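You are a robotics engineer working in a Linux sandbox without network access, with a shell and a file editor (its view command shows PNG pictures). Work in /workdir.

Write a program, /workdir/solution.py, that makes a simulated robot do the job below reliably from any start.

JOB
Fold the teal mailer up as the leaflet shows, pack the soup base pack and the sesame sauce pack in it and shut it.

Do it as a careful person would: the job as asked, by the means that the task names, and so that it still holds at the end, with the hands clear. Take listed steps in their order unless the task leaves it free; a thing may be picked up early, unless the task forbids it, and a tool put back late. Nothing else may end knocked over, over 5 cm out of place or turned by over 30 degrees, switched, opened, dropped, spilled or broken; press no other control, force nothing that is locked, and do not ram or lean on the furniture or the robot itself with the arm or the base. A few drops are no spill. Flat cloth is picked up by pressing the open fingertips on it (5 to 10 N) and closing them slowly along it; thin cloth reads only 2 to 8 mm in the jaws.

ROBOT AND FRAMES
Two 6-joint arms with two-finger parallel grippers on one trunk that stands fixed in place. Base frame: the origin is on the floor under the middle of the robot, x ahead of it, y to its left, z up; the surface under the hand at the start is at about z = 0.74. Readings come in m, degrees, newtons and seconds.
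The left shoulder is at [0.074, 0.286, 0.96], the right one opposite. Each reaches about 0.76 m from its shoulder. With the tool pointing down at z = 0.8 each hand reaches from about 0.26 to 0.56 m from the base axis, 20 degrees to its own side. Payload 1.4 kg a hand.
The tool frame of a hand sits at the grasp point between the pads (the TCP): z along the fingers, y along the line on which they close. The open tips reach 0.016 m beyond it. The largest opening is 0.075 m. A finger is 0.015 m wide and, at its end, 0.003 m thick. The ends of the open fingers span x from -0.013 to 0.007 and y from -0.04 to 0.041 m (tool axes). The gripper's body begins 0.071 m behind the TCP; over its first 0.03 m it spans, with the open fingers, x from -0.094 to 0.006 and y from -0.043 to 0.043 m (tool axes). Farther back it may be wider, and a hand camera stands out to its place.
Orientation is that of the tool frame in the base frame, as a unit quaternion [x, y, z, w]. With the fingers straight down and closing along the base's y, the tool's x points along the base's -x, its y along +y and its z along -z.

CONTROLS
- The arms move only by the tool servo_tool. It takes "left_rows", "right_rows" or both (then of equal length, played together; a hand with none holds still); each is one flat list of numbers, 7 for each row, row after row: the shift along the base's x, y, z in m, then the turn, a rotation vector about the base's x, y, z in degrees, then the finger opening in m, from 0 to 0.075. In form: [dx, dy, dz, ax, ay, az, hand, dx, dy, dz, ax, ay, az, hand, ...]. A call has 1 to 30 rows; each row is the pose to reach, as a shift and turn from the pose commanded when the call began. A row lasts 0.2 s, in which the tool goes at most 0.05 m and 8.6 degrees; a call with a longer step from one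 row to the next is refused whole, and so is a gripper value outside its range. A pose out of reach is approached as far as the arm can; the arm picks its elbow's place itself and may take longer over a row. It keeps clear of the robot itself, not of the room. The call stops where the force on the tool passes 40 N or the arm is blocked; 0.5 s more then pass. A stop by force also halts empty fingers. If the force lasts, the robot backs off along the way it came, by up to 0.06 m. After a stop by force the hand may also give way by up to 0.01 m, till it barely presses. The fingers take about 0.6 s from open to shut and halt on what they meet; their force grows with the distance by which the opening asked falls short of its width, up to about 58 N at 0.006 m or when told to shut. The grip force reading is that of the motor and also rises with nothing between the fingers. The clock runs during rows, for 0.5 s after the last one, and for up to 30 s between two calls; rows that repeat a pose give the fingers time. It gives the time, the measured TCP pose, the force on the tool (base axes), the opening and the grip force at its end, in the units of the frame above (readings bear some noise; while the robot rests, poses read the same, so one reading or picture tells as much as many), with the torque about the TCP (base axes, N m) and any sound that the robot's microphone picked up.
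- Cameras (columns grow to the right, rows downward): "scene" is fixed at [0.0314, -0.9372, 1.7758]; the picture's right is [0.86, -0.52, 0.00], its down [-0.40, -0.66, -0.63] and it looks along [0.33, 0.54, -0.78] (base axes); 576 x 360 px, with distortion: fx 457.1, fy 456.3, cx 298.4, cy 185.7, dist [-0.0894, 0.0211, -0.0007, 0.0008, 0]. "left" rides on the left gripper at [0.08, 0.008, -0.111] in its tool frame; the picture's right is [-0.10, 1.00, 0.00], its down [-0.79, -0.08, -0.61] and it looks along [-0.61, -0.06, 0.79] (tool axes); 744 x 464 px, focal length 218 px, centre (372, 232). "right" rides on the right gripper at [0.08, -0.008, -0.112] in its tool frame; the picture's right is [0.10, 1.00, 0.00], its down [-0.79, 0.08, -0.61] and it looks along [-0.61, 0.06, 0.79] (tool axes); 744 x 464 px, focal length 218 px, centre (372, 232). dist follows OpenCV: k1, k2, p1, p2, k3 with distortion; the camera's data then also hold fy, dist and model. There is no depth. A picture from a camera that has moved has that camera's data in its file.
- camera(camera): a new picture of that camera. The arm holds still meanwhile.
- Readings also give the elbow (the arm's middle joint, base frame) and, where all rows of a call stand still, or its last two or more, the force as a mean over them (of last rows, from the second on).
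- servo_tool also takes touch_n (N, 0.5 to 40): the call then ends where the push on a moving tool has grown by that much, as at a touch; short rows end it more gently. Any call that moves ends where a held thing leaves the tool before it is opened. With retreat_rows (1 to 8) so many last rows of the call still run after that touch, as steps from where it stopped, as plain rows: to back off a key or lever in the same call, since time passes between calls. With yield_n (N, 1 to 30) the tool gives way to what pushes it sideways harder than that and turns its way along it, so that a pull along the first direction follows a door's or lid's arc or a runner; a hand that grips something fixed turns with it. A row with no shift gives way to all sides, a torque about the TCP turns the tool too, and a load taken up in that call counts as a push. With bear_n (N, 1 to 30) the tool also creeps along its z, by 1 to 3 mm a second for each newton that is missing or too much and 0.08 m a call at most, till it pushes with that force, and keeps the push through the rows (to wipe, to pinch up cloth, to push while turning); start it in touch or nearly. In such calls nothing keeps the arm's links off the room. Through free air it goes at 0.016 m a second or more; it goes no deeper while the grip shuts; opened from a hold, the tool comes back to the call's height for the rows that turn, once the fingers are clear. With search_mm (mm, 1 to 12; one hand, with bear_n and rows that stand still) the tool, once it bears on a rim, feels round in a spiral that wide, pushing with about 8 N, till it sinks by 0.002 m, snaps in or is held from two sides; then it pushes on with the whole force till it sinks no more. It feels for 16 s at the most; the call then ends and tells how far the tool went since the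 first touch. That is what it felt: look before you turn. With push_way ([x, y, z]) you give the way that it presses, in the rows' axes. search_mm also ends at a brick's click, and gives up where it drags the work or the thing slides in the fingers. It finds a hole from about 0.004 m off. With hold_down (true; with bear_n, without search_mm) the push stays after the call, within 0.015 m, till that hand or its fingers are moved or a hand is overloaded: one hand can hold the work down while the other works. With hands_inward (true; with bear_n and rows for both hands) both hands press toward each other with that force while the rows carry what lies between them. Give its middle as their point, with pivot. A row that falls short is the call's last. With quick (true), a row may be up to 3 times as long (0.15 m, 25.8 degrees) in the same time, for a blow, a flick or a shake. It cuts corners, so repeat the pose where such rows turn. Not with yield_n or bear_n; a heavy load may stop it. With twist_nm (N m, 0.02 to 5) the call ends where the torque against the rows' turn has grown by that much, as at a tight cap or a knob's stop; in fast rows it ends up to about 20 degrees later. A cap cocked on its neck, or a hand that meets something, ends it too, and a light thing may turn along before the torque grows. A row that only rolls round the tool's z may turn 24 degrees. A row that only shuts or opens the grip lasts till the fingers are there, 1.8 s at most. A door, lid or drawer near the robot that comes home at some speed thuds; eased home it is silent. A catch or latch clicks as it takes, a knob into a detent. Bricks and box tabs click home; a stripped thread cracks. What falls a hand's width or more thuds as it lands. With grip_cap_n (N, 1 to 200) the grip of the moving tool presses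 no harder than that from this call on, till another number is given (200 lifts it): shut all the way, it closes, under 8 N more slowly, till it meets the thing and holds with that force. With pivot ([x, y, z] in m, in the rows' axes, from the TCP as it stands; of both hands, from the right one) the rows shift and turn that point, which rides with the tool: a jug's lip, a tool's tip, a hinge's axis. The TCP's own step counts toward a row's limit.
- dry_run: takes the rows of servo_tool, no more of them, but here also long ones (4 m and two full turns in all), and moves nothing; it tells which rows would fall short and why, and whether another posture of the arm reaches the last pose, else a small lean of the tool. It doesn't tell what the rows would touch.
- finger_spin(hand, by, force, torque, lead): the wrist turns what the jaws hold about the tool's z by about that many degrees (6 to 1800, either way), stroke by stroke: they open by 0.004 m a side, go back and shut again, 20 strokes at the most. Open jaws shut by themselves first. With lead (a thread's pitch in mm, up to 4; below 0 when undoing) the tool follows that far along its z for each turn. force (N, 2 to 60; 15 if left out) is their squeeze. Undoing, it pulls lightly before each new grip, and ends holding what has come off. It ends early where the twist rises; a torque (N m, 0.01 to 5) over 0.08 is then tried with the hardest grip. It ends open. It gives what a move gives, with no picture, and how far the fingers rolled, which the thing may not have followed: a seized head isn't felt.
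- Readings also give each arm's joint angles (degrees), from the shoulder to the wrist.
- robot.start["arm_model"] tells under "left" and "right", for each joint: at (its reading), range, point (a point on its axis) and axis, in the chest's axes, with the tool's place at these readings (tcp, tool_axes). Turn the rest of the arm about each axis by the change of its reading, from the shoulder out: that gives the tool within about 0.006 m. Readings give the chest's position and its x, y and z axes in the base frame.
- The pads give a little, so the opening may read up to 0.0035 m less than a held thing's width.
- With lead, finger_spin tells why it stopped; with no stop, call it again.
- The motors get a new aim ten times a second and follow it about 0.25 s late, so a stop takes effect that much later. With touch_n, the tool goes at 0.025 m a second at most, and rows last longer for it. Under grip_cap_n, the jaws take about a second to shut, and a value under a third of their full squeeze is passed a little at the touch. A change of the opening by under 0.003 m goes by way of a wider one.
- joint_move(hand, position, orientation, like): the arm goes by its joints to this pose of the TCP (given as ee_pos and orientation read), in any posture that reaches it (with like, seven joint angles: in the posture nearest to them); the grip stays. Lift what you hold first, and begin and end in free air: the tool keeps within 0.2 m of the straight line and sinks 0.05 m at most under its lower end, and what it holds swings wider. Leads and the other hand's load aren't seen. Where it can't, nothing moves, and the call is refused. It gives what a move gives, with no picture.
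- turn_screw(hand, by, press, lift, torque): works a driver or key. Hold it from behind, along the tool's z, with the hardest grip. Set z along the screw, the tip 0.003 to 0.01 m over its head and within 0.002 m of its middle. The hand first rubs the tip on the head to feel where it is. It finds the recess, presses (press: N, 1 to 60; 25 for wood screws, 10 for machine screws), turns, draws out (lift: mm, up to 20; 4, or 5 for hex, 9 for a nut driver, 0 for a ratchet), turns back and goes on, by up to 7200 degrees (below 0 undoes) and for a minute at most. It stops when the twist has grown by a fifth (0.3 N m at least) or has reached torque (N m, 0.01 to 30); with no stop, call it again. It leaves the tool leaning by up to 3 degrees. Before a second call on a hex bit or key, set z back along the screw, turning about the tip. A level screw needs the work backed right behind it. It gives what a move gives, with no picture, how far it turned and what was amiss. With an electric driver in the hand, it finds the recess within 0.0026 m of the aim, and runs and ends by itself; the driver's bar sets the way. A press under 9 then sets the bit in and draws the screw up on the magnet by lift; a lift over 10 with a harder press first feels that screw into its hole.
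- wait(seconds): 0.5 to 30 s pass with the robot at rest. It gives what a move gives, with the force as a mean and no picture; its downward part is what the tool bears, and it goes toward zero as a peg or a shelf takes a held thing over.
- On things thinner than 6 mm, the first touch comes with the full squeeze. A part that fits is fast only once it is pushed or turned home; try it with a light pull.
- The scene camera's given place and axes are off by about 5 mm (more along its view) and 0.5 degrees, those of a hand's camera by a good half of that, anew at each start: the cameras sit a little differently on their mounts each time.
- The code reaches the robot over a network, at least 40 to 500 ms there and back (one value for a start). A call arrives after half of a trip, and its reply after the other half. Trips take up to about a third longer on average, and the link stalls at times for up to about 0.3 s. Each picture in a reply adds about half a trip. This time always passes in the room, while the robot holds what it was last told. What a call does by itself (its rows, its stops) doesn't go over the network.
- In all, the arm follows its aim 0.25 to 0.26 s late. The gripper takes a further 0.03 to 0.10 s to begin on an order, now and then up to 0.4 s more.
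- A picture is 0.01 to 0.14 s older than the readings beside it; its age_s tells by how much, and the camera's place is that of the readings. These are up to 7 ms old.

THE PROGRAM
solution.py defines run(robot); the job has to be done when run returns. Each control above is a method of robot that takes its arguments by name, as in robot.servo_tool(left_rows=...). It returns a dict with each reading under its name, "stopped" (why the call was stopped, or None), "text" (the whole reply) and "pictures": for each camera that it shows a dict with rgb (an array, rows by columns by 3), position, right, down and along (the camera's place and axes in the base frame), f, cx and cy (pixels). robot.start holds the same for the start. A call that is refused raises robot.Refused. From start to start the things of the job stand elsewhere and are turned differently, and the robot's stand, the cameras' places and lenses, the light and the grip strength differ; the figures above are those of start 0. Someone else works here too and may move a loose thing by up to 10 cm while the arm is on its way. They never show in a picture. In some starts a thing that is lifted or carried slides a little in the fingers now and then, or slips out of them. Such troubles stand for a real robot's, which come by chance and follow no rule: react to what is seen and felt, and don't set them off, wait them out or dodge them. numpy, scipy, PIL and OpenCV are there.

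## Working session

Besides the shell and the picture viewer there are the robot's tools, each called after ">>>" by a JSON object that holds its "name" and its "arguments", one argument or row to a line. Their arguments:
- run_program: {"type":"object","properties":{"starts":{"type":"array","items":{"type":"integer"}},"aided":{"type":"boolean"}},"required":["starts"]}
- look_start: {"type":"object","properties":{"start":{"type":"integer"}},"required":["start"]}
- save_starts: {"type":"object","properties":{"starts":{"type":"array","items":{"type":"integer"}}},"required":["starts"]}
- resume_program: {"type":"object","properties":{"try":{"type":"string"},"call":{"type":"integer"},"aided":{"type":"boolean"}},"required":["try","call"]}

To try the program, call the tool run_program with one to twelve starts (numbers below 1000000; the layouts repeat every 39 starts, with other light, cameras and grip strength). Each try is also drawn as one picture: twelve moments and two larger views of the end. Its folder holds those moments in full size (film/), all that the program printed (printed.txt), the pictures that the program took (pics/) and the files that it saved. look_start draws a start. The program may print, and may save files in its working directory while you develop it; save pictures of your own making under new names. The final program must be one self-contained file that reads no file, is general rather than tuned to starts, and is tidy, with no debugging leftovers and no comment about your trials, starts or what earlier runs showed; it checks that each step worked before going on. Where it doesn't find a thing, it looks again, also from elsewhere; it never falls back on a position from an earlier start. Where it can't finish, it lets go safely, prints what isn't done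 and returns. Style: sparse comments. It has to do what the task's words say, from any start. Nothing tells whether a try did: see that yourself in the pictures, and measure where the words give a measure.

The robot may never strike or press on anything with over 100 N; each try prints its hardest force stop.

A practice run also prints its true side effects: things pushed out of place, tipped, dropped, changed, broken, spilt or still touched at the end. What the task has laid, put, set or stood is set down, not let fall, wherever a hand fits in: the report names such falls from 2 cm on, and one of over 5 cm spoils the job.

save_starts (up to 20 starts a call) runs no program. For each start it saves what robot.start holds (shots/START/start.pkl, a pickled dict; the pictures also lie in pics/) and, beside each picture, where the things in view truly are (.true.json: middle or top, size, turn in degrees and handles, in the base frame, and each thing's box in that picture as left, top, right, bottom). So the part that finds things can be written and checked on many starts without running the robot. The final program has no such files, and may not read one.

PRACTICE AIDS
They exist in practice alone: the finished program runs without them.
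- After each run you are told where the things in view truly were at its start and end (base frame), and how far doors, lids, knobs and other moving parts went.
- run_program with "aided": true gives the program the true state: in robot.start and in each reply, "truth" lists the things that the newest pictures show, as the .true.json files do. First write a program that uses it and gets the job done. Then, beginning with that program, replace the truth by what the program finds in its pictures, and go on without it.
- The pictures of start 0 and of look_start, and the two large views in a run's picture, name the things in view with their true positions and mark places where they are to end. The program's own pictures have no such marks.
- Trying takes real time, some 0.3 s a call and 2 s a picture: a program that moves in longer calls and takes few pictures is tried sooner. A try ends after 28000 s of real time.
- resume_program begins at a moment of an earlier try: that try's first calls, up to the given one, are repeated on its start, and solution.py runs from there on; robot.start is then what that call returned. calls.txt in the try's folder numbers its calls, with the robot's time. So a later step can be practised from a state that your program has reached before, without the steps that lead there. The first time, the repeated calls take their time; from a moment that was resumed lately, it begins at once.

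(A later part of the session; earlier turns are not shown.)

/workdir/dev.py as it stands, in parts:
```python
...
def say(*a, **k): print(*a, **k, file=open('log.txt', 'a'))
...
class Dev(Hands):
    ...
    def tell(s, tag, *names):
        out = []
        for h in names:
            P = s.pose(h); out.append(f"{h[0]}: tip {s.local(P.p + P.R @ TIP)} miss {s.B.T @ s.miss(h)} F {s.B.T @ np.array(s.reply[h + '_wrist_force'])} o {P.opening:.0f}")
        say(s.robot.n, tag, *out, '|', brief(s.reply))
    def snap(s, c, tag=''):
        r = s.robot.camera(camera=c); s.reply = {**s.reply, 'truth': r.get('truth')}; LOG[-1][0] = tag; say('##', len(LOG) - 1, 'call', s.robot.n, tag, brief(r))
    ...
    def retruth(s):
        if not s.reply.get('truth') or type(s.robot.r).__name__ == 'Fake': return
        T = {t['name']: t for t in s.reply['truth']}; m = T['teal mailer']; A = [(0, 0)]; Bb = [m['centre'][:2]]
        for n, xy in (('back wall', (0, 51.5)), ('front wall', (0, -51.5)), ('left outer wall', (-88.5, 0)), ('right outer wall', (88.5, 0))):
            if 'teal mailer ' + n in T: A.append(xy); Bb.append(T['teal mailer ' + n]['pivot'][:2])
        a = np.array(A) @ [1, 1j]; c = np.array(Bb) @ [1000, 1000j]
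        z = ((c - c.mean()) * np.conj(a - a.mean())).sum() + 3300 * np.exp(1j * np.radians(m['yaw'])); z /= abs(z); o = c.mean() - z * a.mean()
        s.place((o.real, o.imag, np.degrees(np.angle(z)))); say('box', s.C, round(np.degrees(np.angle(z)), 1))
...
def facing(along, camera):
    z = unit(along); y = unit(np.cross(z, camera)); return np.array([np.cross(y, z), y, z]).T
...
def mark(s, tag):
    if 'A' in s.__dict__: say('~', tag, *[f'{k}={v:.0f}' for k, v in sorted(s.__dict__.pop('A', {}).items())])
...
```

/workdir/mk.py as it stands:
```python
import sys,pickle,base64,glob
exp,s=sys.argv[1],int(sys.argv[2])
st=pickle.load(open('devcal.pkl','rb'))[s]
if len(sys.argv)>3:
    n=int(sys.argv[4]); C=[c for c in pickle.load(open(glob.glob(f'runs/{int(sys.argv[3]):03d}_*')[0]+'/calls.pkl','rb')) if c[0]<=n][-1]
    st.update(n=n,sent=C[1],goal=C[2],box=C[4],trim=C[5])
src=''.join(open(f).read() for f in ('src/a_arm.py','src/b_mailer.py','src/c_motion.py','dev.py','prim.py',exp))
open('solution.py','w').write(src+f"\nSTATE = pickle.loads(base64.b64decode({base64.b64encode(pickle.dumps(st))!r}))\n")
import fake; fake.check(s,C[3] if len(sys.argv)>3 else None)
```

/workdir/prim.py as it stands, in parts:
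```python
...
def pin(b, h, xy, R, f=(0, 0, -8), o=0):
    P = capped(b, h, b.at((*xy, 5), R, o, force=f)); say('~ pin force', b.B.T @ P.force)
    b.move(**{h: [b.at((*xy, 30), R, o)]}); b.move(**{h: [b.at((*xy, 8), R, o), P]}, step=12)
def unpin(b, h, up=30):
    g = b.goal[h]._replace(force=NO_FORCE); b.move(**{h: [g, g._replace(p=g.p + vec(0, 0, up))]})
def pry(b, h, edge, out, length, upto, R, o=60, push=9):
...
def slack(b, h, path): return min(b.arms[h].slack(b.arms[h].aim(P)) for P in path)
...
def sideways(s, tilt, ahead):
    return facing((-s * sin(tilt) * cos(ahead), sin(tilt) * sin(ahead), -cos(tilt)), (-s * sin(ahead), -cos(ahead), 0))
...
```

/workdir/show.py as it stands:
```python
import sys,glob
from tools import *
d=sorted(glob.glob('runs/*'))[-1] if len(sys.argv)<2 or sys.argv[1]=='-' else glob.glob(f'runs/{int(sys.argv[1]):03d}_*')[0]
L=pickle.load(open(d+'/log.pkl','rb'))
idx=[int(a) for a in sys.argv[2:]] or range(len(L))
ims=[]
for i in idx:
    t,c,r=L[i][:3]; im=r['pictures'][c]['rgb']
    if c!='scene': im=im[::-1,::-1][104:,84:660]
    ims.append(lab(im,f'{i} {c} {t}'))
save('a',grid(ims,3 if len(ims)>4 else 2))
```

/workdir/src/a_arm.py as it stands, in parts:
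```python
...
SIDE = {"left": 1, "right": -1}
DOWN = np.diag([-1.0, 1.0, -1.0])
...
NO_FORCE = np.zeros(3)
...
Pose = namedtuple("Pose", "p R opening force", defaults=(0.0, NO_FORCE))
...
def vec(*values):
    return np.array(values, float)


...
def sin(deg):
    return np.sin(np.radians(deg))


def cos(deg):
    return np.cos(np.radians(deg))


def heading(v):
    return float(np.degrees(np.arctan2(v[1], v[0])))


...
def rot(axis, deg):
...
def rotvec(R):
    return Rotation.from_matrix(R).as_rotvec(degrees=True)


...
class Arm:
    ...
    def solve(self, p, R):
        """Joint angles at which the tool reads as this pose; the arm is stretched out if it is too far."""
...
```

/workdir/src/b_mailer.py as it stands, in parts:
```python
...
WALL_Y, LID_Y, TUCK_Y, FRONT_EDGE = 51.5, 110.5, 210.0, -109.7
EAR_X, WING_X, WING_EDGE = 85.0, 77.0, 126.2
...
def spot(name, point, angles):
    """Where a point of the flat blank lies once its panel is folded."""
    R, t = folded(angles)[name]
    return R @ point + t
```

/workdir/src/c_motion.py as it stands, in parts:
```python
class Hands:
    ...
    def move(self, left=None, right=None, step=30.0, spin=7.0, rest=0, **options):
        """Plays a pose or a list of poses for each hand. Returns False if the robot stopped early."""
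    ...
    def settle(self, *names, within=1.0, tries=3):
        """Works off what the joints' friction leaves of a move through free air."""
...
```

>>> {"name": "resume_program", "arguments": {
  "try": "runs/027_start38",
  "call": 5,
  "aided": true
}}

```text
start 38: the program ran to its end; ended at 41 s after 22 calls; force stops 0; side effects: kit box is still touched; picture: runs/028_start38/film.png
truly, at the start (base frame, m): teal mailer middle [0.376, -0.141, 0.741], turned -92.0 degrees; soup base pack middle [0.367, 0.159, 0.748], turned 19.0 degrees; teal mailer inside top [0.38, -0.141, 0.743], turned -92.0 degrees; sesame sauce pack middle [0.517, 0.159, 0.748], turned 48.0 degrees; teal mailer right front ear middle [0.292, -0.245, 0.741], turned to -0.0 degrees (shut 90.0, open 0.0); teal mailer right outer wall middle [0.371, -0.259, 0.741], turned to -0.0 degrees (shut 90.0, open 0.0); teal mailer front wall middle [0.295, -0.137, 0.741], turned to 0.0 degrees (shut 90.0, open 0.0); teal mailer right wall top middle [0.37, -0.291, 0.741], turned to -0.0 degrees (shut 90.0, open 0.0); teal mailer right inner wall middle [0.368, -0.323, 0.741], turned to -0.0 degrees (shut 90.0, open 0.0); teal mailer right back ear middle [0.451, -0.251, 0.741], turned to 0.0 degrees (shut 90.0, open 0.0); teal mailer back wall middle [0.457, -0.144, 0.741], turned to -0.0 degrees (shut 90.0, open 0.0); teal mailer left front ear middle [0.301, -0.03, 0.741], turned to -0.0 degrees (shut 90.0, open 0.0); teal mailer left outer wall middle [0.381, -0.023, 0.741], turned to -0.0 degrees (shut 90.0, open 0.0); teal mailer right lid wing middle [0.532, -0.246, 0.741], turned to 0.0 degrees (shut 90.0, open 0.0); teal mailer left back ear middle [0.46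, -0.036, 0.741], turned to 0.0 degrees (shut 90.0, open 0.0); teal mailer lid middle [0.536, -0.147, 0.741], turned to -0.0 degrees (shut 90.0, open 0.0)
truly, at the end (base frame, m): teal mailer middle [0.349, -0.117, 0.741], turned -111.0 degrees; soup base pack middle [0.367, 0.159, 0.748], turned 19.0 degrees; teal mailer inside top [0.352, -0.119, 0.743], turned -111.0 degrees; sesame sauce pack middle [0.517, 0.159, 0.748], turned 48.0 degrees; teal mailer front wall middle [0.273, -0.089, 0.742], turned to 0.3 degrees (shut 90.0, open 0.0); teal mailer left front ear middle [0.313, 0.011, 0.742], turned to 0.0 degrees (shut 90.0, open 0.0); teal mailer right back ear middle [0.385, -0.246, 0.742], turned to 0.0 degrees (shut 90.0, open 0.0); teal mailer left outer wall middle [0.391, -0.007, 0.742], turned to 0.0 degrees (shut 90.0, open 0.0); teal mailer right front ear middle [0.236, -0.189, 0.742], turned to 0.0 degrees (shut 90.0, open 0.0); teal mailer back wall middle [0.425, -0.146, 0.741], turned to -0.0 degrees (shut 90.0, open 0.0); teal mailer right lid wing middle [0.464, -0.267, 0.745], turned to 1.2 degrees (shut 90.0, open 0.0); teal mailer right outer wall middle [0.307, -0.228, 0.742], turned to 0.1 degrees (shut 90.0, open 0.0); teal mailer left wall top middle [0.402, 0.024, 0.742], turned to -0.0 degrees (shut 90.0, open 0.0); teal mailer left back ear middle [0.461, -0.045, 0.742], turned to 0.0 degrees (shut 90.0, open 0.0); teal mailer lid middle [0.499, -0.174, 0.744], turned to 3.0 degrees (shut 90.0, open 0.0); teal mailer right wall top middle [0.295, -0.258, 0.742], turned to -0.0 degrees (shut 90.0, open 0.0)
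truly, parts that move: teal mailer right front ear turns from 90 (shut) to 0 (open) degrees: -0 at the start, -0 to -0 on the way, 0 at the end; teal mailer right outer wall turns from 90 (shut) to 0 (open) degrees: -0 at the start, -0 to 0.1 on the way, 0.1 at the end; teal mailer front wall turns from 90 (shut) to 0 (open) degrees: 0 at the start, 0 to 0.3 on the way, 0.3 at the end; teal mailer right wall top turns from 90 (shut) to 0 (open) degrees: -0 at the start, -0.1 to -0 on the way, -0 at the end; teal mailer right inner wall turns from 90 (shut) to 0 (open) degrees: -0 at the start, -0 to -0 on the way, 0 at the end; teal mailer right back ear turns from 90 (shut) to 0 (open) degrees: 0 at the start, 0 to 0 on the way, 0 at the end; teal mailer back wall turns from 90 (shut) to 0 (open) degrees: -0 at the start, -0 to -0 on the way, -0 at the end; teal mailer left front ear turns from 90 (shut) to 0 (open) degrees: -0 at the start, -0 to -0 on the way, 0 at the end
```

```bash
cd /workdir; ./ll; python3 show.py
```

```text
## 0 call 6 box=[348,-117,741],-111,0
box [348.5 -117.4 0. ] -110.9
~ pin force [1.1 3.1 -15.3]
## 1 call 10 box=[348,-117,741],-111,0
15 push r: tip [77.9 174.3 3. ] miss [-1.1 4.2 -0.2] F [6.5 4.4 3.2] o 61 | box=[349,-117,741],-111,0
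16 arc r: tip [68.9 93.6 71.4] miss [-10.2 -54.5 -9.6] F [0.2 0.6 -0.1] o 60 | box=[349,-117,741],-111,0 l=3 rlw=1
## 2 call 17 32 box=[349,-117,741],-111,0 l=3 rlw=1
18 arc 45 r: tip [83. 117.7 89.3] miss [-2. -8.9 -1. ] F [-2.1 2.4 -0.6] o 60 | box=[349,-117,741],-111,0 l=3 rlw=1
19 arc 55 r: tip [85.1 96.4 100.9] miss [-3.3 -10.3 -2.6] F [-1.6 2.9 0. ] o 60 | box=[349,-117,741],-111,0 l=3 rlw=1
20 arc 65 r: tip [87.6 75.6 110.6] miss [-4.4 -9. -2.5] F [-1.5 1.6 0.5] o 60 | box=[349,-117,741],-111,0 rlw=1
21 arc 80 r: tip [89.7 37.1 123.8] miss [-2.3 -11.3 -3.2] F [-0.5 1.3 0.4] o 60 | box=[349,-117,741],-111,0
22 arc 95 r: tip [90.6 -1.2 125.2] miss [-1.4 -13. -4. ] F [1.1 2.4 0.2] o 60 | box=[349,-117,741],-111,0
23 arc 110 r: tip [91.1 -33. 114.9] miss [-0.9 -11.9 -6.2] F [-0.5 2.5 -1.3] o 60 | box=[349,-117,741],-111,0
## 3 call 24 110 box=[349,-117,741],-111,0
## 4 call 25 box=[349,-117,741],-111,0
26 back r: tip [85.9 105. 102.4] miss [-2.6 -1.7 -1. ] F [1.8 -5.2 -0.6] o 60 | box=[349,-117,741],-111,0 l=3 rlw=1
## 5 call 27 box=[349,-117,741],-111,0 l=3 rlw=1
```

```bash
cd /workdir; cat >> prim.py <<'EOF'
def edgewise(s, tilt, pitch=0, yaw=0):
    return rot('x', pitch) @ rot('z', yaw) @ rot('y', s * tilt) @ facing((0, 0, -1), (s, 0, 0))
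EOF
cat > e5.py <<'EOF'
def main(b):
    at=b.at; h='right'
    RR=facing((-sin(5),sin(12),-1),(0,-1,0))
    RL=edgewise(-1,22,0,20)
    b.move(right=at((140,162,60),RR,60,-1),left=at((-25,0,80),RL,75))
    pin(b,'left',(-20,0),RL,(3,0,-28),75); b.snap('right'); b.tell('pin','left'); b.mark('pin')
    pry(b,'right',(WING_EDGE,162),(1,0),49,55,RR,push=7); b.mark('pry'); b.snap('right'); b.retruth()
    A=lambda p,f=NO_FORCE,a=15:at(p,sideways(1,55,a),force=f)
    b.move(right=[A((145,155,40))]); b.move(right=A((136,155,6))); b.settle('right'); b.snap('right','before')
    for p,f in (((118,155,6),(0,0,0)),((108,153,10),(-3,0,1.5)),((98,148,9),(-3,0,1.5)),((88,142,8),(-3,0,1.5))):
        b.move(right=A(p,f),step=6); b.tell('in','right')
    b.snap('right','in')
    arc=lambda a,F=3:A(spot('back',(np.interp(a,(0,50),(88,65)),140,np.interp(a,(0,30),(8,-4))),{'back':a}),(np.interp(a,(0,30,50),(-3,-2,0)),-F*sin(a),F*cos(a)),np.interp(a,(10,90,140),(15,-5,-10)))
    for a in (10,20,30,45,60,75,90):
        b.move(right=[arc(a-5),arc(a)],step=8); b.tell(f'arc {a}','right')
    b.snap('right','90'); b.snap('scene'); b.mark('sweep')
EOF
python3 mk.py e5.py 38
```

```text
~ pin force [  1.9  -0.  -17.7]
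~ pin gap=70 lbody=74 lcam=72 loff=-92 lslack=17 lx=305 rbody=132 rcam=151 roff=-0 rslack=18 rx=419
~ pry gap=43 rbody=73 rcam=92 roff=-44 rslack=36 rx=404
~ sweep gap=37 rbody=13 rcam=48 roff=-23 rslack=18 rx=329
fake ok
```

>>> {"name": "run_program", "arguments": {
  "starts": [38],
  "aided": true
}}

```text
start 38: the program ran to its end; ended at 38 s after 31 calls; force stops 0; side effects: kit box is still touched; picture: runs/029_start38/film.png
truly, at the start (base frame, m): teal mailer middle [0.376, -0.141, 0.741], turned -92.0 degrees; soup base pack middle [0.367, 0.159, 0.748], turned 19.0 degrees; teal mailer inside top [0.38, -0.141, 0.743], turned -92.0 degrees; sesame sauce pack middle [0.517, 0.159, 0.748], turned 48.0 degrees; teal mailer right front ear middle [0.292, -0.245, 0.741], turned to -0.0 degrees (shut 90.0, open 0.0); teal mailer right outer wall middle [0.371, -0.259, 0.741], turned to -0.0 degrees (shut 90.0, open 0.0); teal mailer front wall middle [0.295, -0.137, 0.741], turned to 0.0 degrees (shut 90.0, open 0.0); teal mailer right wall top middle [0.37, -0.291, 0.741], turned to -0.0 degrees (shut 90.0, open 0.0); teal mailer right inner wall middle [0.368, -0.323, 0.741], turned to -0.0 degrees (shut 90.0, open 0.0); teal mailer right back ear middle [0.451, -0.251, 0.741], turned to 0.0 degrees (shut 90.0, open 0.0); teal mailer back wall middle [0.457, -0.144, 0.741], turned to -0.0 degrees (shut 90.0, open 0.0); teal mailer left front ear middle [0.301, -0.03, 0.741], turned to -0.0 degrees (shut 90.0, open 0.0); teal mailer left outer wall middle [0.381, -0.023, 0.741], turned to -0.0 degrees (shut 90.0, open 0.0); teal mailer right lid wing middle [0.532, -0.246, 0.741], turned to 0.0 degrees (shut 90.0, open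 0.0); teal mailer left back ear middle [0.46, -0.036, 0.741], turned to 0.0 degrees (shut 90.0, open 0.0); teal mailer lid middle [0.536, -0.147, 0.741], turned to -0.0 degrees (shut 90.0, open 0.0)
truly, at the end (base frame, m): teal mailer middle [0.378, -0.139, 0.741], turned -89.0 degrees; soup base pack middle [0.367, 0.159, 0.748], turned 19.0 degrees; teal mailer inside top [0.382, -0.139, 0.743], turned -89.0 degrees; sesame sauce pack middle [0.517, 0.159, 0.748], turned 48.0 degrees; teal mailer front wall middle [0.297, -0.14, 0.742], turned to 0.1 degrees (shut 90.0, open 0.0); teal mailer left outer wall middle [0.377, -0.021, 0.742], turned to 0.1 degrees (shut 90.0, open 0.0); teal mailer back wall middle [0.459, -0.138, 0.742], turned to 0.1 degrees (shut 90.0, open 0.0); teal mailer right back ear middle [0.459, -0.245, 0.742], turned to 0.0 degrees (shut 90.0, open 0.0); teal mailer left front ear middle [0.297, -0.032, 0.742], turned to 0.0 degrees (shut 90.0, open 0.0); teal mailer right outer wall middle [0.38, -0.257, 0.742], turned to 0.1 degrees (shut 90.0, open 0.0); teal mailer left back ear middle [0.456, -0.03, 0.742], turned to 0.0 degrees (shut 90.0, open 0.0); teal mailer left wall top middle [0.376, 0.012, 0.742], turned to -0.0 degrees (shut 90.0, open 0.0); teal mailer right wall top middle [0.38, -0.29, 0.742], turned to -0.0 degrees (shut 90.0, open 0.0); teal mailer right inner wall middle [0.38, -0.322, 0.742], turned to -0.0 degrees (shut 90.0, open 0.0); teal mailer left inner wall middle [0.376, 0.044, 0.742], turned to -0.0 degrees (shut 90.0, open 0.0); teal mailer right lid wing middle [0.54, -0.235, 0.742], turned to 0.4 degrees (shut 90.0, open 0.0)
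truly, parts that move: teal mailer right front ear turns from 90 (shut) to 0 (open) degrees: -0 at the start, -0 to -0 on the way, 0 at the end; teal mailer right outer wall turns from 90 (shut) to 0 (open) degrees: -0 at the start, -0 to 0.2 on the way, 0.1 at the end; teal mailer front wall turns from 90 (shut) to 0 (open) degrees: 0 at the start, 0 to 0.1 on the way, 0.1 at the end; teal mailer right wall top turns from 90 (shut) to 0 (open) degrees: -0 at the start, -0 to -0 on the way, -0 at the end; teal mailer right inner wall turns from 90 (shut) to 0 (open) degrees: -0 at the start, -0 to -0 on the way, -0 at the end; teal mailer right back ear turns from 90 (shut) to 0 (open) degrees: 0 at the start, 0 to 0 on the way, 0 at the end; teal mailer back wall turns from 90 (shut) to 0 (open) degrees: -0 at the start, -0 to 0.1 on the way, 0.1 at the end; teal mailer left front ear turns from 90 (shut) to 0 (open) degrees: -0 at the start, -0 to -0 on the way, 0 at the end
```

```bash
cd /workdir; ./ll; python3 show.py
```

```text
~ pin force [1.9 -0. -17.7]
## 0 call 4 box=[376,-141,741],-92,0
4 pin l: tip [-18.7 -2.2 7.8] miss [1.3 -2.2 2.8] F [-0.2 0.2 18.8] o 75 | box=[376,-141,741],-92,0
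10 push r: tip [94.3 162.2 3.7] miss [-2.1 0.2 -0. ] F [7. -1.9 2.6] o 61 | box=[376,-140,741],-92,0
11 arc r: tip [41.6 151.9 31.7] miss [-33.8 -10.1 -12.2] F [1. -9.3 1.2] o 60 | box=[378,-139,741],-90,0
12 off r: tip [106.7 161.3 40.7] miss [-1.6 -0.7 -2.2] F [-0.3 5.1 -0.4] o 60 | box=[378,-139,741],-90,0
## 1 call 13 box=[378,-139,741],-90,0
box [377.6 -139. 0. ] -89.8
## 2 call 17 before box=[378,-139,741],-90,0
18 in r: tip [122.2 153.7 1.2] miss [4.2 -1.3 -4.8] F [3.3 2.5 -1.1] o 0 | box=[378,-139,741],-90,0
19 in r: tip [90.2 151.7 15.6] miss [-17.8 -1.3 5.6] F [2.4 6.4 -3.7] o 0 | box=[378,-139,741],-89,0
20 in r: tip [83.5 145.5 14. ] miss [-14.5 -2.5 5. ] F [1.5 2.3 -1.9] o 0 | box=[378,-139,741],-89,0
21 in r: tip [73.7 139.7 13.1] miss [-14.3 -2.3 5.1] F [4.5 8. -3.4] o 0 | box=[378,-139,741],-89,0
## 3 call 22 in box=[378,-139,741],-89,0
23 arc 10 r: tip [66. 134.8 32.1] miss [-17.4 -3.4 12.8] F [2.5 6.4 -2.4] o 0 | box=[378,-139,741],-89,0
24 arc 20 r: tip [62.1 128.5 43. ] miss [-16.7 -6.7 12.6] F [0.4 0.2 -1. ] o 0 | box=[378,-139,741],-89,0
25 arc 30 r: tip [59.3 123.8 52.4] miss [-14.9 -7.1 11.4] F [1.6 4.7 -3. ] o 0 | box=[378,-139,741],-89,0
26 arc 45 r: tip [58.6 109.1 65.6] miss [-8.7 -8.9 5.4] F [-3. -6.2 0.8] o 0 | box=[378,-139,741],-89,0
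27 arc 60 r: tip [58.7 89.4 76.9] miss [-6.3 -11.1 1.5] F [-1.7 -3.8 0.2] o 0 | box=[378,-139,741],-89,0
28 arc 75 r: tip [60.7 67.6 86.6] miss [-4.3 -12.1 1. ] F [2.9 5.5 -0.6] o 0 | box=[378,-139,741],-89,0
29 arc 90 r: tip [62.4 42.6 86.4] miss [-2.6 -14.4 -3.6] F [1.2 4. -1.2] o 0 | box=[378,-139,741],-89,0
## 4 call 30 90 box=[378,-139,741],-89,0
## 5 call 31 box=[378,-139,741],-89,0
```

```bash
cd /workdir; for r in 009 010 011 012 013 014 015 016 017 018 019; do echo "== $r $(ls runs/${r}_*/calls.pkl 2>/dev/null | wc -l)"; grep -v '^##\|^~' runs/${r}_*/log.txt | sed 's/  */ /g; s/\[ /[/g; s/box=[^ ]*//' | grep 'row=\|riw=\|fw=\|rbe=\|bw=' | head -14 | cut -c1-130; done
```

```text
== 009 1
== 010 1
== 011 1
== 012 1
10 up 12 r: tip [200.8 -24.2 11.8] miss [0.6 0.8 -4.1] F [4.5 -1.3 -0.8] o 20 |  riw=1 row=2 rwt=1
11 arc 20 r: tip [182.9 -28.6 25.1] miss [-13.7 -3.6 0. ] F [-0.5 -2.7 1.2] o 20 |  riw=1 rwt=1
12 arc 30 r: tip [177. -30.2 32.8] miss [-15.2 -5.2 -1.6] F [0.5 -0.4 0.3] o 20 |  riw=1 rwt=1
13 arc 40 r: tip [171.3 -28.3 39.9] miss [-15.1 -3.3 -2.9] F [0.7 1.2 -1.1] o 20 |  riw=1 rwt=1
14 arc 50 r: tip [166.2 -27.5 46.9] miss [-12.9 -2.5 -3.3] F [0.3 -0.4 -0.6] o 20 |  riw=1 rwt=1
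15 arc 60 r: tip [161.4 -26.6 50. ] miss [-9.3 -1.6 -6. ] F [0.9 0.4 -0.4] o 20 |  riw=1 rwt=1
17 out r: tip [221.3 -26.5 58.6] miss [-2.9 -1.5 -0.3] F [-1.5 -0.7 -0.4] o 20 |  riw=1 rwt=1
18 wait r: tip [221.2 -26.5 58.7] miss [-3. -1.5 -0.3] F [-0.8 -1.6 1.1] o 20 |  riw=1 rwt=1
== 013 1
7 arc 20 r: tip [189. -24.9 19.5] miss [3. 0.1 -2.8] F [9. -0.1 0.8] o 41 |  riw=8 rwt=8
8 arc 40 r: tip [180.1 -23.6 37.6] miss [4.4 1.4 -2.4] F [8.2 0.9 2.7] o 41 |  riw=21 rwt=15
9 arc 60 r: tip [169.1 -24.6 47.3] miss [9.1 0.4 -5.9] F [8. 0.4 5.7] o 41 |  riw=40 rwt=11
11 out r: tip [212. -26.3 52.9] miss [-1.5 -1.3 -3.3] F [-0.3 0.2 -1.6] o 40 |  riw=16
12 wait r: tip [212.1 -25.2 53.1] miss [-1.4 -0.2 -3.1] F [-0.6 0.4 -0.4] o 40 |  riw=16
== 014 1
15 under r: tip [199. -13.6 3.2] miss [4. 1.4 -2.8] F [2.2 1.3 -0.9] o 0 |  riw=18 rwt=2
16 arc 60 r: tip [177.1 -13.4 25.9] miss [6.3 1.6 -3.4] F [2.7 1.2 -1.2] o 0 |  riw=31 row=8 rwt=8
17 back r: tip [186.3 -12.8 5. ] miss [2.2 2.2 -0.7] F [-0.6 -0.4 0.9] o 0 |  riw=24 row=4 rwt=5
18 arc 90 r: tip [160.9 -14.3 33.1] miss [6.9 0.7 -3.4] F [2.7 -0.1 0. ] o 0 |  riw=35 row=14 rwt=12
19 back r: tip [185.5 -13.7 6.2] miss [1.4 1.3 0.5] F [2.3 4. -0.1] o 0 |  riw=24 row=4 rwt=5
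20 arc 120 r: tip [148.6 -10.5 30.1] miss [12.7 4.5 -4.2] F [3.7 0.6 0.6] o 0 |  riw=30 row=24 rwt=9
21 back r: tip [184.8 -13.9 7.1] miss [0.7 1.1 1.4] F [-2. -1.1 0.6] o 0 |  riw=19 row=10 rwt=2
22 arc 150 r: tip [130.3 -10.8 20.8] miss [9.1 4.2 -2.5] F [2.8 0.2 1.3] o 0 |  riw=27 row=33 rwt=7
24 back r: tip [183.8 -14.5 6.8] miss [-0.3 0.5 1.1] F [-0.7 -0.5 0. ] o 0 |  riw=17 row=14 rwt=1
== 015 1
27 arc 60 r: tip [115.1 -15.9 37.9] miss [0.7 -0.9 -0.5] F [2.6 0.6 -0.5] o 0 |  riw=16 row=54 rwt=1
28 back r: tip [189.2 -13.2 26.9] miss [-0.8 1.8 1.9] F [-1.2 -0.7 0.2] o 0 |  riw=16 row=24 rwt=1
29 arc 90 r: tip [93.6 -16.6 44. ] miss [1.1 -1.6 -2.5] F [2.6 -0.2 -0.5] o 0 |  riw=17 row=81 rwt=1
30 back r: tip [187.8 -14.3 25.7] miss [-2.2 0.7 0.7] F [-0.9 -0.9 1.1] o 0 |  riw=17 row=38 rwt=1
31 arc 110 r: tip [76.2 -16.3 44.3] miss [-0.7 -1.3 -0.8] F [1.4 1.2 -0.9] o 0 |  riw=16 row=103 rwt=1
32 back r: tip [190.4 -13.5 25.8] miss [0.4 1.5 0.8] F [-1.5 -0.9 0.9] o 0 |  riw=16 row=50 rwt=1
33 arc 130 r: tip [61.3 -16.3 39.5] miss [-1.4 -1.3 1. ] F [1.6 0.1 0.7] o 0 |  riw=16 row=123 rwt=1
35 back r: tip [188.6 -13.4 27.6] miss [-1.4 1.6 2.6] F [-0.8 -0.2 1.7] o 0 |  riw=16 row=62 rwt=1
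36 wait r: tip [189.3 -13.2 27.2] miss [-0.7 1.8 2.2] F [-0.5 -0.8 0.3] o 0 |  riw=16 row=62 rwt=1
== 016 1
39 arc 130 r: tip [62.3 -16.2 39.1] miss [-0.4 -1.2 0.6] F [1.2 0.1 1. ] o 0 |  riw=16 row=122 rwt=1
41 held r: tip [61.6 -15.7 39.1] miss [-1. -0.7 0.5] F [1.6 -0. -0.1] o 0 |  riw=16 row=123 rwt=1
42 back r: tip [149.6 -15.2 26.2] miss [-0.4 -0.2 1.2] F [-0.1 2.5 -2.4] o 0 |  riw=16 row=72 rwt=1
43 arc 150 r: tip [51.5 -15.6 30.8] miss [0. -0.6 3.4] F [3.1 -0.1 4.9] o 0 |  riw=16 row=140 rwt=1
44 back r: tip [147.9 -14.9 24.8] miss [-2.1 0.1 -0.2] F [-0.3 -0.4 -0.2] o 0 |  riw=16 row=77 rwt=1
45 arc 170 r: tip [50.9 -15.5 29.5] miss [6. -0.5 16.3] F [6.2 -0.8 15.5] o 0 |  riw=16 row=142 rwt=1
46 back r: tip [148.5 -12.6 26.6] miss [-1.5 2.4 1.6] F [-0.9 -1.1 1. ] o 0 |  riw=16 row=82 rwt=1
47 arc 178 r: tip [51.6 -15.2 29.1] miss [7.9 -0.2 22. ] F [5.3 -2.2 22.5] o 0 |  riw=16 row=142 rwt=1
49 back r: tip [149.4 -13.2 27. ] miss [-0.6 1.8 2. ] F [-1.5 -0.8 0.8] o 0 |  riw=16 row=84 rwt=1
50 wait r: tip [149.6 -13.1 26.4] miss [-0.4 1.9 1.4] F [-1.3 -0.5 0.8] o 0 |  riw=16 row=84 rwt=1
== 017 1
== 018 1
== 019 1
```

```bash
cd /workdir; for r in 017 018 019 021 022 023; do echo "== $r"; grep -v '^##\|^~' runs/${r}_*/log.txt | sed 's/  */ /g; s/\[ /[/g' | head -22 | cut -c1-140; done; sed -n '/^def main/,/^STATE/p' runs/023_start38/solution.py | cut -c1-200 | head -20
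```

```text
== 017
Traceback (most recent call last):
 File "solution.py", line 312, in run
 main(b)
 ~~~~^^^
 File "solution.py", line 317, in main
 b.move(left=Pose(vec(380,120,170),facing((0.5,-0.6,-0.4),(0,0,1)),75),right=Pose(vec(400,-170,100),DOWN,75))
 ~~~~~~^^^^^^^^^^^^^^^^^^^^^^^^^^^^^^^^^^^^^^^^^^^^^^^^^^^^^^^^^^^^^^^^^^^^^^^^^^^^^^^^^^^^^^^^^^^^^^^^^^^^^^
 File "solution.py", line 217, in move
 raise Failed(f"the {name} hand cannot reach {np.round(pose.p)} {np.round(q)}")
<run_path>.Failed: the left hand cannot reach [368. 154. 176.] [1. 1. 157. -21. 45. 130.]

== 018
== 019
 !! 3 ['stops so far: 1', 'stopped in row 9 (left hand): the arm was blocked; the commanded pose is now the measured one']
 !! 5 ['stops so far: 1']
 !! 6 ['stops so far: 1']
 !! 7 ['stops so far: 1']
 !! 8 ['stops so far: 1']
8 push r: tip [46.4 164.3 7.8] miss [-49.9 -3.7 4.1] F [1.2 -2.5 3.2] o 60 | box=[363,-112,742],-83,0
 !! 9 ['stops so far: 1']
9 arc r: tip [35.3 154.9 25.7] miss [-43.6 -13.1 -15.6] F [1.3 -7.4 0.7] o 60 | box=[363,-110,742],-81,0
 !! 10 ['stops so far: 1']
10 off r: tip [106.6 166.6 36.2] miss [-1.7 -1.4 -4. ] F [0.4 1.5 -0.9] o 60 | box=[363,-110,742],-81,0
 !! 11 ['stops so far: 1']
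 !! 12 ['stops so far: 1']
 !! 13 ['stops so far: 1']
 !! 14 ['stops so far: 1']
 !! 15 ['stops so far: 1']
 !! 16 ['stops so far: 1']
 !! 17 ['stops so far: 1']
 !! 18 ['stops so far: 1']
 !! 20 ['stops so far: 1']
20 in r: tip [103.9 159.4 6.5] miss [-1.1 -0.6 0.5] F [3.1 6.9 -2.9] o 0 | box=[363,-110,741],-81,0
 !! 21 ['stops so far: 1']
21 in r: tip [84.4 148.6 10.5] miss [-0.6 -1.4 0.5] F [1.1 2.9 -0.7] o 0 | box=[363,-110,741],-81,0
== 021
4 down 0 r: tip [0.4 2.1 3.7] miss [0.4 2.1 -0.3] F [0.7 0.3 4.9] o 0 | box=[376,-141,741],-92,0
6 drag r: tip [-18.3 0.2 3.3] miss [11.7 0.2 -0.7] F [2.1 -0.8 3.8] o 0 | box=[375,-128,741],-93,0
7 drag r: tip [-47. 0.4 3.1] miss [13. 0.4 -0.9] F [2.5 -0.8 4.8] o 0 | box=[375,-106,741],-94,0
box [375. -106. 0.] -93.8
11 down 1 r: tip [0.3 1. 4.2] miss [0.3 1. 0.2] F [-0.3 -0.6 13.5] o 75 | box=[375,-106,741],-94,0
13 drag r: tip [6.9 4.6 7.1] miss [-23.1 4.6 3.1] F [-5.7 0.1 12.1] o 74 | box=[376,-111,741],-93,0
14 drag r: tip [34.2 11.7 6.9] miss [-25.8 11.7 2.9] F [-4.6 -0.3 11. ] o 74 | box=[381,-133,741],-92,0
box [380.6 -133.2 0. ] -92.2
18 down 2 r: tip [-1.7 -0.1 6.3] miss [-1.7 -0.1 2.3] F [0.4 -0.4 6.2] o 0 | box=[381,-133,741],-92,0
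20 drag r: tip [-6.3 -1.5 6.3] miss [23.7 -1.5 2.3] F [3.8 -0.7 7.9] o 0 | box=[380,-132,741],-92,0
21 drag r: tip [-27.9 -1.9 5.9] miss [32.1 -1.9 1.9] F [4.3 -0.9 10.2] o 0 | box=[382,-117,741],-93,0
box [381.6 -116.2 0. ] -92.9
25 down 3 r: tip [1.1 -0.3 5.5] miss [1.1 -0.3 1.5] F [0.1 -0.9 7.2] o 0 | box=[382,-116,741],-93,0
27 drag r: tip [25. 2.4 5.4] miss [-5. 2.4 1.4] F [-2.6 0.3 3.3] o 0 | box=[381,-124,741],-92,0
28 drag r: tip [55.8 1.8 5.9] miss [-4.2 1.8 1.9] F [-1.9 0. 4.4] o 0 | box=[380,-134,741],-92,0
box [379.8 -134. 0. ] -92.0
32 down 4 r: tip [0.2 -0.3 4.4] miss [0.2 -0.3 0.4] F [0.2 -1.3 6.6] o 0 | box=[380,-134,741],-92,0
34 drag r: tip [-14. 0.3 4.1] miss [16. 0.3 0.1] F [3.2 -0.7 8.4] o 0 | box=[381,-124,741],-92,0
35 drag r: tip [-43.6 0.2 4.2] miss [16.4 0.2 0.2] F [3.8 -0.4 7.6] o 0 | box=[381,-100,741],-93,0
box [381.2 -99.8 0. ] -92.7
== 022
9 push r: tip [101.7 66. 3.4] miss [0. -2. -0.3] F [6.2 -1.1 3.8] o 61 | box=[376,-141,741],-92,0
10 arc r: tip [96.4 65.5 23.5] miss [3. -2.5 -6.6] F [6.9 0.5 0.8] o 61 | box=[376,-141,741],-92,0 rbe=26
11 off r: tip [112.4 66.8 25.5] miss [-1.3 -1.2 -3.6] F [-1.5 2. -0.6] o 60 | box=[376,-141,741],-92,0 rbe=7
box [375.6 -140.8 0. ] -92.2
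21 in r: tip [120.1 89.6 1.7] miss [5.1 1.6 -3.3] F [4.2 3.6 -0.2] o 0 | box=[377,-141,741],-92,0 rbe=15
22 in r: tip [104.1 96. 1.6] miss [9.1 4. -4.4] F [3.8 -3.7 1.3] o 0 | box=[379,-140,741],-90,0 rbe=27
23 in r: tip [84.8 96.6 2. ] miss [4.8 1.6 -5. ] F [2.1 2.1 -0.2] o 0 | box=[379,-139,741],-90,0 rbe=48
24 in r: tip [74.8 103. 1.8] miss [14.8 3. -6.2] F [6.8 -3.4 3.7] o 0 | box=[383,-137,741],-88,0 bw=1 rbe=52
26 arc 40 r: tip [72.7 102.2 9. ] miss [12.7 8.6 -19.4] F [3.9 8.6 -6.5] o 0 | box=[385,-135,742],-86,0 bw=5 rbe=54
27 arc 70 r: tip [64.4 76.5 36.5] miss [4.4 1.9 -9.3] F [2.3 0.6 -1.3] o 0 | box=[385,-135,741],-86,0 rbe=102
28 arc 100 r: tip [59. 49.4 46.8] miss [-1. 0. -4.6] F [0.8 2.9 -0.7] o 0 | box=[385,-135,741],-86,0 rbe=52
== 023
 !! 3 ['stopped in row 10 (left hand): the arm was blocked; the commanded pose is now the measured one']
8 push r: tip [89.8 166. 4.5] miss [-6.5 -2. 0.7] F [4.9 1.9 4.5] o 60 | box=[374,-137,742],-91,0
9 arc r: tip [50.1 159.8 31.3] miss [-28.8 -8.2 -10. ] F [0.8 -1.3 -0.8] o 60 | box=[368,-122,742],-87,0
10 off r: tip [107.8 164.9 34.5] miss [-0.5 -3.1 -5.8] F [-0.4 -4.7 0.3] o 60 | box=[368,-122,742],-87,0
box [368.4 -122. 0. ] -86.5
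20 in r: tip [101.6 158.6 8.3] miss [-3.4 -1.4 0.3] F [1.3 4.4 -1.9] o 0 | box=[372,-127,741],-87,0
21 in r: tip [86.7 153.9 13.9] miss [-3.3 -1.1 -0.1] F [1.9 2.7 -3.2] o 0 | box=[372,-127,741],-87,0
22 in r: tip [72.3 149.1 14.5] miss [-2.7 -0.9 0.5] F [0.8 3. -1.6] o 0 | box=[372,-127,741],-86,0
23 in r: tip [52.2 133.4 13.5] miss [-2.8 -1.6 -0.5] F [1. 2.9 -2.1] o 0 | box=[372,-127,741],-86,0
24 in r: tip [51.7 121.3 17.2] miss [-3.3 -0.7 1.2] F [1.1 1.9 -1.5] o 0 | box=[372,-127,741],-86,0
26 arc 40 r: tip [52.8 109.2 42.2] miss [-2.2 -0.5 0.4] F [-0.9 -0.7 -0.6] o 0 | box=[372,-127,741],-86,0
27 arc 70 r: tip [52.3 79.8 64.9] miss [-2.7 -1.9 -0.6] F [-0.2 -0.6 -1.3] o 0 | box=[372,-127,741],-86,0
28 arc 100 r: tip [51.4 46.6 72.7] miss [-3.6 1. 0.7] F [0.5 3.6 -0.1] o 0 | box=[372,-127,741],-86,0
def main(b):
    at=b.at
    RR=facing((-sin(5),sin(12),-1),(0,-1,0))
    b.move(right=at((140,168,60),RR,60,-1),left=at((-50,168,80),sideways(-1,45,40)))
    pin(b,'left',(-50,168),sideways(-1,45,40),(2.5,0,-12)); b.snap('right')
    pry(b,'right',(WING_EDGE,168),(1,0),49,50,RR,push=5); b.mark('pry'); b.retruth()
    unpin(b,'left')
    pin(b,'left',(-20,-15),sideways(-1,45,45),(2,2,-12)); b.mark('pin')
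    A=lambda p,a=20:at(p,sideways(1,55,a))
    b.move(right=[A((145,165,40))]); b.move(right=A((136,165,7))); b.settle('right'); b.snap('right','before')
    for p in ((105,160,8),(90,155,14),(75,150,14),(55,135,14),(55,122,16)):
        b.move(right=A(p),step=6); b.tell('in','right')
    b.snap('right','in')
    arc=lambda a:A(spot('back',(55,122,-5),{'back':a}),np.interp(a,(10,90,140),(20,-5,-10)))
    for a in (40,70,100):
        b.move(right=[arc(a-20),arc(a-10),arc(a)],step=8); b.tell(f'arc {a}','right')
    b.snap('right','100'); b.snap('scene'); b.mark('sweep')

STATE = pickle.loads(base64.b64decode(b'gASVigMAAAAAAAB9lCiMBGxlZnSUjBZudW1weS5fY29yZS5tdWx0aWFycmF5lIwMX3JlY29uc3RydWN0lJOUjAVudW1weZSMB25kYXJyYXmUk5RLAIWUQwFilIeUUpQoSwFLFYWUaAWMBWR0eXBllJOUjAJmOJSJ
```

```bash
cd /workdir; cat > e6.py <<'EOF'
def main(b):
    at=b.at; h='right'; X=30
    def W(a,w,r,off=0):
        return vec(X,WALL_Y,1.5)+rot('x',-a)@(vec(0,-103,0)+rot('x',-w)@vec(0,-r,-off))
    RL=edgewise(-1,32,0,20)
    def A(p,pitch=4,o=60,force=NO_FORCE):
        R=edgewise(1,0,pitch); f=-np.sign(R[1,1]); return at(p+1.5*f*R[:,1],R,o,f,force)
    b.move(right=A(vec(X,-120,50)),left=at((X,98,80),RL))
    pin(b,'left',(X,98),RL,(0,-3,-18)); b.snap('right'); b.tell('pin','left'); b.mark('pin')
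    E=FRONT_EDGE; P=7
    b.move(right=A(vec(X,E-5,7)),step=15); b.settle(h)
    b.move(right=[A(vec(X,E-4,1),force=(0,0,-1.5)),A(vec(X,E,1),force=(0,2,-2)),A(vec(X,E,1),force=(0,P,-2.5))],step=3,rest=1); b.tell('push',h)
    arc=lambda a,P=P,F=1.3: A(W(a,0,58.2,0.5),force=rot('x',-a)@vec(0,P,min(a/8,F)))
    for l in ((4,8),(12,16),(22,30),(38,46,54,62)):
        b.move(right=[arc(a) for a in l],step=12); b.tell(f'arc {l[-1]}',h)
    b.snap('right','62'); b.mark('pry')
    b.move(right=[arc(54),arc(46,6,.8),arc(38,4,.3),arc(36,0,0),A(W(36,0,80))],step=20); b.snap('right','off')
    b.move(right=[A(vec(X,-115,60),28),A(vec(X,-76,60),28)],step=15); b.tell('under',h)
    b.move(right=[A(W(a,0,30,2),28,force=rot('x',-a)@vec(0,0,1)) for a in (34,42,50,58)],step=12); b.tell('raised',h)
    b.move(right=A(W(58,0,30,0),30,0),rest=4); b.tell('pinched',h); b.snap('right','pinched'); b.mark('pinch')
    G=lambda a,ab,F: A(W(a,ab-a,30,0),90-ab,0,force=rot('x',-a)@vec(0,0,-F))
    for g in ((48,65,0.5),(35,75,1),(18,85,2),(0,95,3)):
        b.move(right=G(*g),step=10); b.tell(f'down {g}',h)
    b.snap('right','down'); b.snap('scene'); b.mark('down')
    unpin(b,'left',70); b.snap('right'); b.retruth()
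EOF
python3 mk.py e6.py 38
```

```text
EXC
File "/workdir/solution.py", line 468, in main
b.move(right=A(vec(X,-120,50)),left=at((X,98,80),RL))
File "/workdir/solution.py", line 277, in move
raise Failed(f"the {name} hand cannot reach {np.round(pose.p)} {np.round(q)}")
<run_path>.Failed: the left hand cannot reach [ 471. -167.   94.] [ 48.  78.  14.  56.  78. -25.]
```

```bash
cd /workdir; sed -i 's/X=30$/X=-30/; s/edgewise(-1,32,0,20)/edgewise(-1,32,0,28)/' e6.py; python3 mk.py e6.py 38
```

```text
~ pin force [  0.   -1.7 -10.4]
~ pin gap=33 lbody=67 lcam=46 loff=-92 lslack=17 lx=379 rbody=125 rcam=167 roff=-0 rslack=18 rx=230
~ pry gap=1 rbody=76 rcam=118 roff=-48 rslack=30 rx=231
~ pinch gap=1 rbody=120 rcam=170 roff=-30 rslack=32 rx=207
~ down gap=28 rbody=103 rcam=144 roff=-7 rslack=41 rx=280
fake ok
```

```bash
cd /workdir; cat > e6.py <<'EOF'
def main(b):
    at=b.at; h='left'; X=-50
    def W(a,w,r,off=0):
        return vec(X,WALL_Y,1.5)+rot('x',-a)@(vec(0,-103,0)+rot('x',-w)@vec(0,-r,-off))
    RH=edgewise(1,15,0,0)
    def A(p,pitch=4,o=60,force=NO_FORCE,tilt=None):
        R=edgewise(-1,np.interp(p[2],(10,140),(0,25)) if tilt is None else tilt,pitch); f=-np.sign(R[1,1]); return at(p+1.5*f*R[:,1],R,o,f,force)
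    b.move(left=A(vec(X,-120,50)),right=at((X+10,98,80),RH))
    pin(b,'right',(X+10,98),RH,(0,-3,-18)); b.snap('left'); b.tell('pin','right'); b.mark('pin')
    E=FRONT_EDGE; P=7
    b.move(left=A(vec(X,E-5,7)),step=15); b.settle(h)
    b.move(left=[A(vec(X,E-4,1),force=(0,0,-1.5)),A(vec(X,E,1),force=(0,2,-2)),A(vec(X,E,1),force=(0,P,-2.5))],step=3,rest=1); b.tell('push',h)
    arc=lambda a,P=P,F=1.3: A(W(a,0,58.2,0.5),force=rot('x',-a)@vec(0,P,min(a/8,F)))
    for l in ((4,8),(12,16),(22,30),(38,46,54,62)):
        b.move(left=[arc(a) for a in l],step=12); b.tell(f'arc {l[-1]}',h)
    b.snap('left','62'); b.mark('pry')
    b.move(left=[arc(54),arc(46,6,.8),arc(38,4,.3),arc(36,0,0),A(W(36,0,80))],step=20); b.snap('left','off')
    b.move(left=[A(vec(X,-115,60),28,tilt=20),A(vec(X,-76,60),28,tilt=20)],step=15); b.tell('under',h)
    b.move(left=[A(W(a,0,30,2),28,force=rot('x',-a)@vec(0,0,1),tilt=20) for a in (34,42,50,58)],step=12); b.tell('raised',h)
    b.move(left=A(W(58,0,30,0),30,0,tilt=20),rest=4); b.tell('pinched',h); b.snap('left','pinched'); b.mark('pinch')
    G=lambda a,ab,F: A(W(a,ab-a,30,0),90-ab,0,force=rot('x',-a)@vec(0,0,-F),tilt=20)
    for g in ((48,65,0.5),(35,75,1),(18,85,2),(0,95,3)):
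        b.move(left=G(*g),step=10); b.tell(f'down {g}',h)
    b.snap('left','down'); b.snap('scene'); b.mark('down')
    unpin(b,'right',70); b.snap('right'); b.retruth()
EOF
python3 mk.py e6.py 38
```

```text
~ pin force [ -0.  -3. -18.]
~ pin gap=69 lbody=123 lcam=151 loff=-0 lslack=17 lx=227 rbody=77 rcam=89 roff=-79 rslack=18 rx=391
~ pry gap=16 lbody=76 lcam=118 loff=-45 lslack=37 lx=229
~ pinch gap=24 lbody=115 lcam=131 loff=-29 lslack=44 lx=198
~ down gap=49 lbody=97 lcam=100 loff=-14 lslack=50 lx=278
fake ok
```

>>> {"name": "run_program", "arguments": {
  "starts": [38],
  "aided": true
}}

```text
start 38: the program ran to its end; ended at 8 s after 3 calls; force stops 0; side effects: kit box back is still touched; picture: runs/030_start38/film.png
truly, at the start (base frame, m): teal mailer middle [0.376, -0.141, 0.741], turned -92.0 degrees; soup base pack middle [0.367, 0.159, 0.748], turned 19.0 degrees; teal mailer inside top [0.38, -0.141, 0.743], turned -92.0 degrees; sesame sauce pack middle [0.517, 0.159, 0.748], turned 48.0 degrees; teal mailer right front ear middle [0.292, -0.245, 0.741], turned to -0.0 degrees (shut 90.0, open 0.0); teal mailer right outer wall middle [0.371, -0.259, 0.741], turned to -0.0 degrees (shut 90.0, open 0.0); teal mailer front wall middle [0.295, -0.137, 0.741], turned to 0.0 degrees (shut 90.0, open 0.0); teal mailer right wall top middle [0.37, -0.291, 0.741], turned to -0.0 degrees (shut 90.0, open 0.0); teal mailer right inner wall middle [0.368, -0.323, 0.741], turned to -0.0 degrees (shut 90.0, open 0.0); teal mailer right back ear middle [0.451, -0.251, 0.741], turned to 0.0 degrees (shut 90.0, open 0.0); teal mailer back wall middle [0.457, -0.144, 0.741], turned to -0.0 degrees (shut 90.0, open 0.0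); teal mailer left front ear middle [0.301, -0.03, 0.741], turned to -0.0 degrees (shut 90.0, open 0.0); teal mailer left outer wall middle [0.381, -0.023, 0.741], turned to -0.0 degrees (shut 90.0, open 0.0); teal mailer right lid wing middle [0.532, -0.246, 0.741], turned to 0.0 degrees (shut 90.0, open 0.0); teal mailer left back ear middle [0.46, -0.036, 0.741], turned to 0.0 degrees (shut 90.0, open 0.0); teal mailer lid middle [0.536, -0.147, 0.741], turned to -0.0 degrees (shut 90.0, open 0.0)
truly, at the end (base frame, m): teal mailer middle [0.376, -0.141, 0.742], turned -92.0 degrees; soup base pack middle [0.367, 0.159, 0.748], turned 19.0 degrees; teal mailer inside top [0.38, -0.141, 0.743], turned -92.0 degrees; sesame sauce pack middle [0.517, 0.159, 0.748], turned 48.0 degrees; teal mailer back wall middle [0.457, -0.144, 0.741], turned to -0.0 degrees (shut 90.0, open 0.0); teal mailer lid middle [0.536, -0.147, 0.741], turned to 0.0 degrees (shut 90.0, open 0.0); teal mailer left back ear middle [0.46, -0.036, 0.742], turned to 0.1 degrees (shut 90.0, open 0.0); teal mailer front wall middle [0.295, -0.137, 0.742], turned to -0.0 degrees (shut 90.0, open 0.0); teal mailer left front ear middle [0.301, -0.03, 0.742], turned to 0.0 degrees (shut 90.0, open 0.0); teal mailer left lid wing middle [0.54, -0.049, 0.742], turned to 0.0 degrees (shut 90.0, open 0.0); teal mailer left outer wall middle [0.381, -0.023, 0.742], turned to 0.0 degrees (shut 90.0, open 0.0); teal mailer right back ear middle [0.451, -0.251, 0.742], turned to 0.0 degrees (shut 90.0, open 0.0); teal mailer tuck flap middle [0.612, -0.15, 0.742], turned to -0.0 degrees (shut 90.0, open 0.0); teal mailer right lid wing middle [0.532, -0.246, 0.742], turned to 0.0 degrees (shut 90.0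, open 0.0); teal mailer left wall top middle [0.382, 0.01, 0.742], turned to -0.0 degrees (shut 90.0, open 0.0); teal mailer right front ear middle [0.292, -0.245, 0.742], turned to -0.0 degrees (shut 90.0, open 0.0)
truly, parts that move: teal mailer right front ear turns from 90 (shut) to 0 (open) degrees: -0 at the start, -0 to -0 on the way, -0 at the end; teal mailer right outer wall turns from 90 (shut) to 0 (open) degrees: -0 at the start, -0 to -0 on the way, -0 at the end; teal mailer front wall turns from 90 (shut) to 0 (open) degrees: 0 at the start, 0 to 0 on the way, -0 at the end; teal mailer right wall top turns from 90 (shut) to 0 (open) degrees: -0 at the start, -0 to -0 on the way, -0 at the end; teal mailer right inner wall turns from 90 (shut) to 0 (open) degrees: -0 at the start, -0 to -0 on the way, -0 at the end; teal mailer right back ear turns from 90 (shut) to 0 (open) degrees: 0 at the start, 0 to 0 on the way, 0 at the end; teal mailer back wall turns from 90 (shut) to 0 (open) degrees: -0 at the start, -0 to -0 on the way, -0 at the end; teal mailer left front ear turns from 90 (shut) to 0 (open) degrees: -0 at the start, -0 to -0 on the way, 0 at the end
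```

```bash
cd /workdir; ./ll; python3 show.py
```

```text
~ pin force [-0. -3. -18.]
 !! 3 ['right hand out of reach, approached as far as the arm can: row 9 (row 9: the arm would meet the other arm; short by 0.003 m and 1.0 degrees)']
EXC
stoppedTraceback (most recent call last):
  File "/workdir/show.py", line 11, in <module>
    save('a',grid(ims,3 if len(ims)>4 else 2))
             ~~~~^^^^^^^^^^^^^^^^^^^^^^^^^^^^
  File "/workdir/tools.py", line 11, in grid
    h=max(i.shape[0] for i in ims); w=max(i.shape[1] for i in ims)
ValueError: max() iterable argument is empty
```

```bash
cd /workdir; cat > e7.py <<'EOF'
def main(b):
    rng=np.random.default_rng(0); out=[]
    b.move(left=Pose(vec(330,200,120),DOWN,0),right=Pose(vec(330,-330,120),DOWN,0))
    def rand(h,tip):
        for _ in range(200):
            az=heading(tip-b.arms[h].seat)
            R=rot('z',az+rng.uniform(-70,70))@rot('y',-rng.uniform(0,50))@rot('z',rng.uniform(-110,110))@DOWN
            if b.arms[h].slack(b.arms[h].solve(tip,R))>3: return R
    def probe(paths,o):
        if any(b.arms[h].slack(b.arms[h].solve(p,R))<2 for h in paths for p,R in paths[h]): return
        kw={h+'_rows':[float(x) for p,R in paths[h] for x in (*(p-b.sent[h][0])/1000,*rotvec(R@b.sent[h][1].T),o)] for h in paths}
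        if type(b.robot.r).__name__=='Fake': out.append(0); return
        try: out.append((paths,o,b.robot.dry_run(**kw)['text']))
        except b.robot.Refused as e: say(e)
    while len(out)<330:
        c=vec(rng.uniform(300,450),rng.uniform(-150,0),0)
        T={h:c+vec(rng.uniform(-90,90),0,rng.uniform(-40,150)) for h in SIDE}; R={h:rand(h,T[h]) for h in SIDE}
        if any(r is None for r in R.values()): continue
        probe({h:[(T[h]+vec(0,SIDE[h]*d,0),R[h]) for d in np.arange(130,-20,-5)] for h in SIDE},rng.choice([0,0.07]))
    while len(out)<480:
        h=rng.choice(['left','right']); T=vec(230,rng.uniform(-300,100) if h=='right' else rng.uniform(-150,150),rng.uniform(-40,200)); R=rand(h,T)
        if R is not None: probe({h:[(T+vec(d,0,0),R) for d in np.arange(130,-50,-6)]},0.07)
    pickle.dump((out,dict(b.sent)),open('dry.pkl','wb'))
EOF
python3 mk.py e7.py 38
```

```text
fake ok
```

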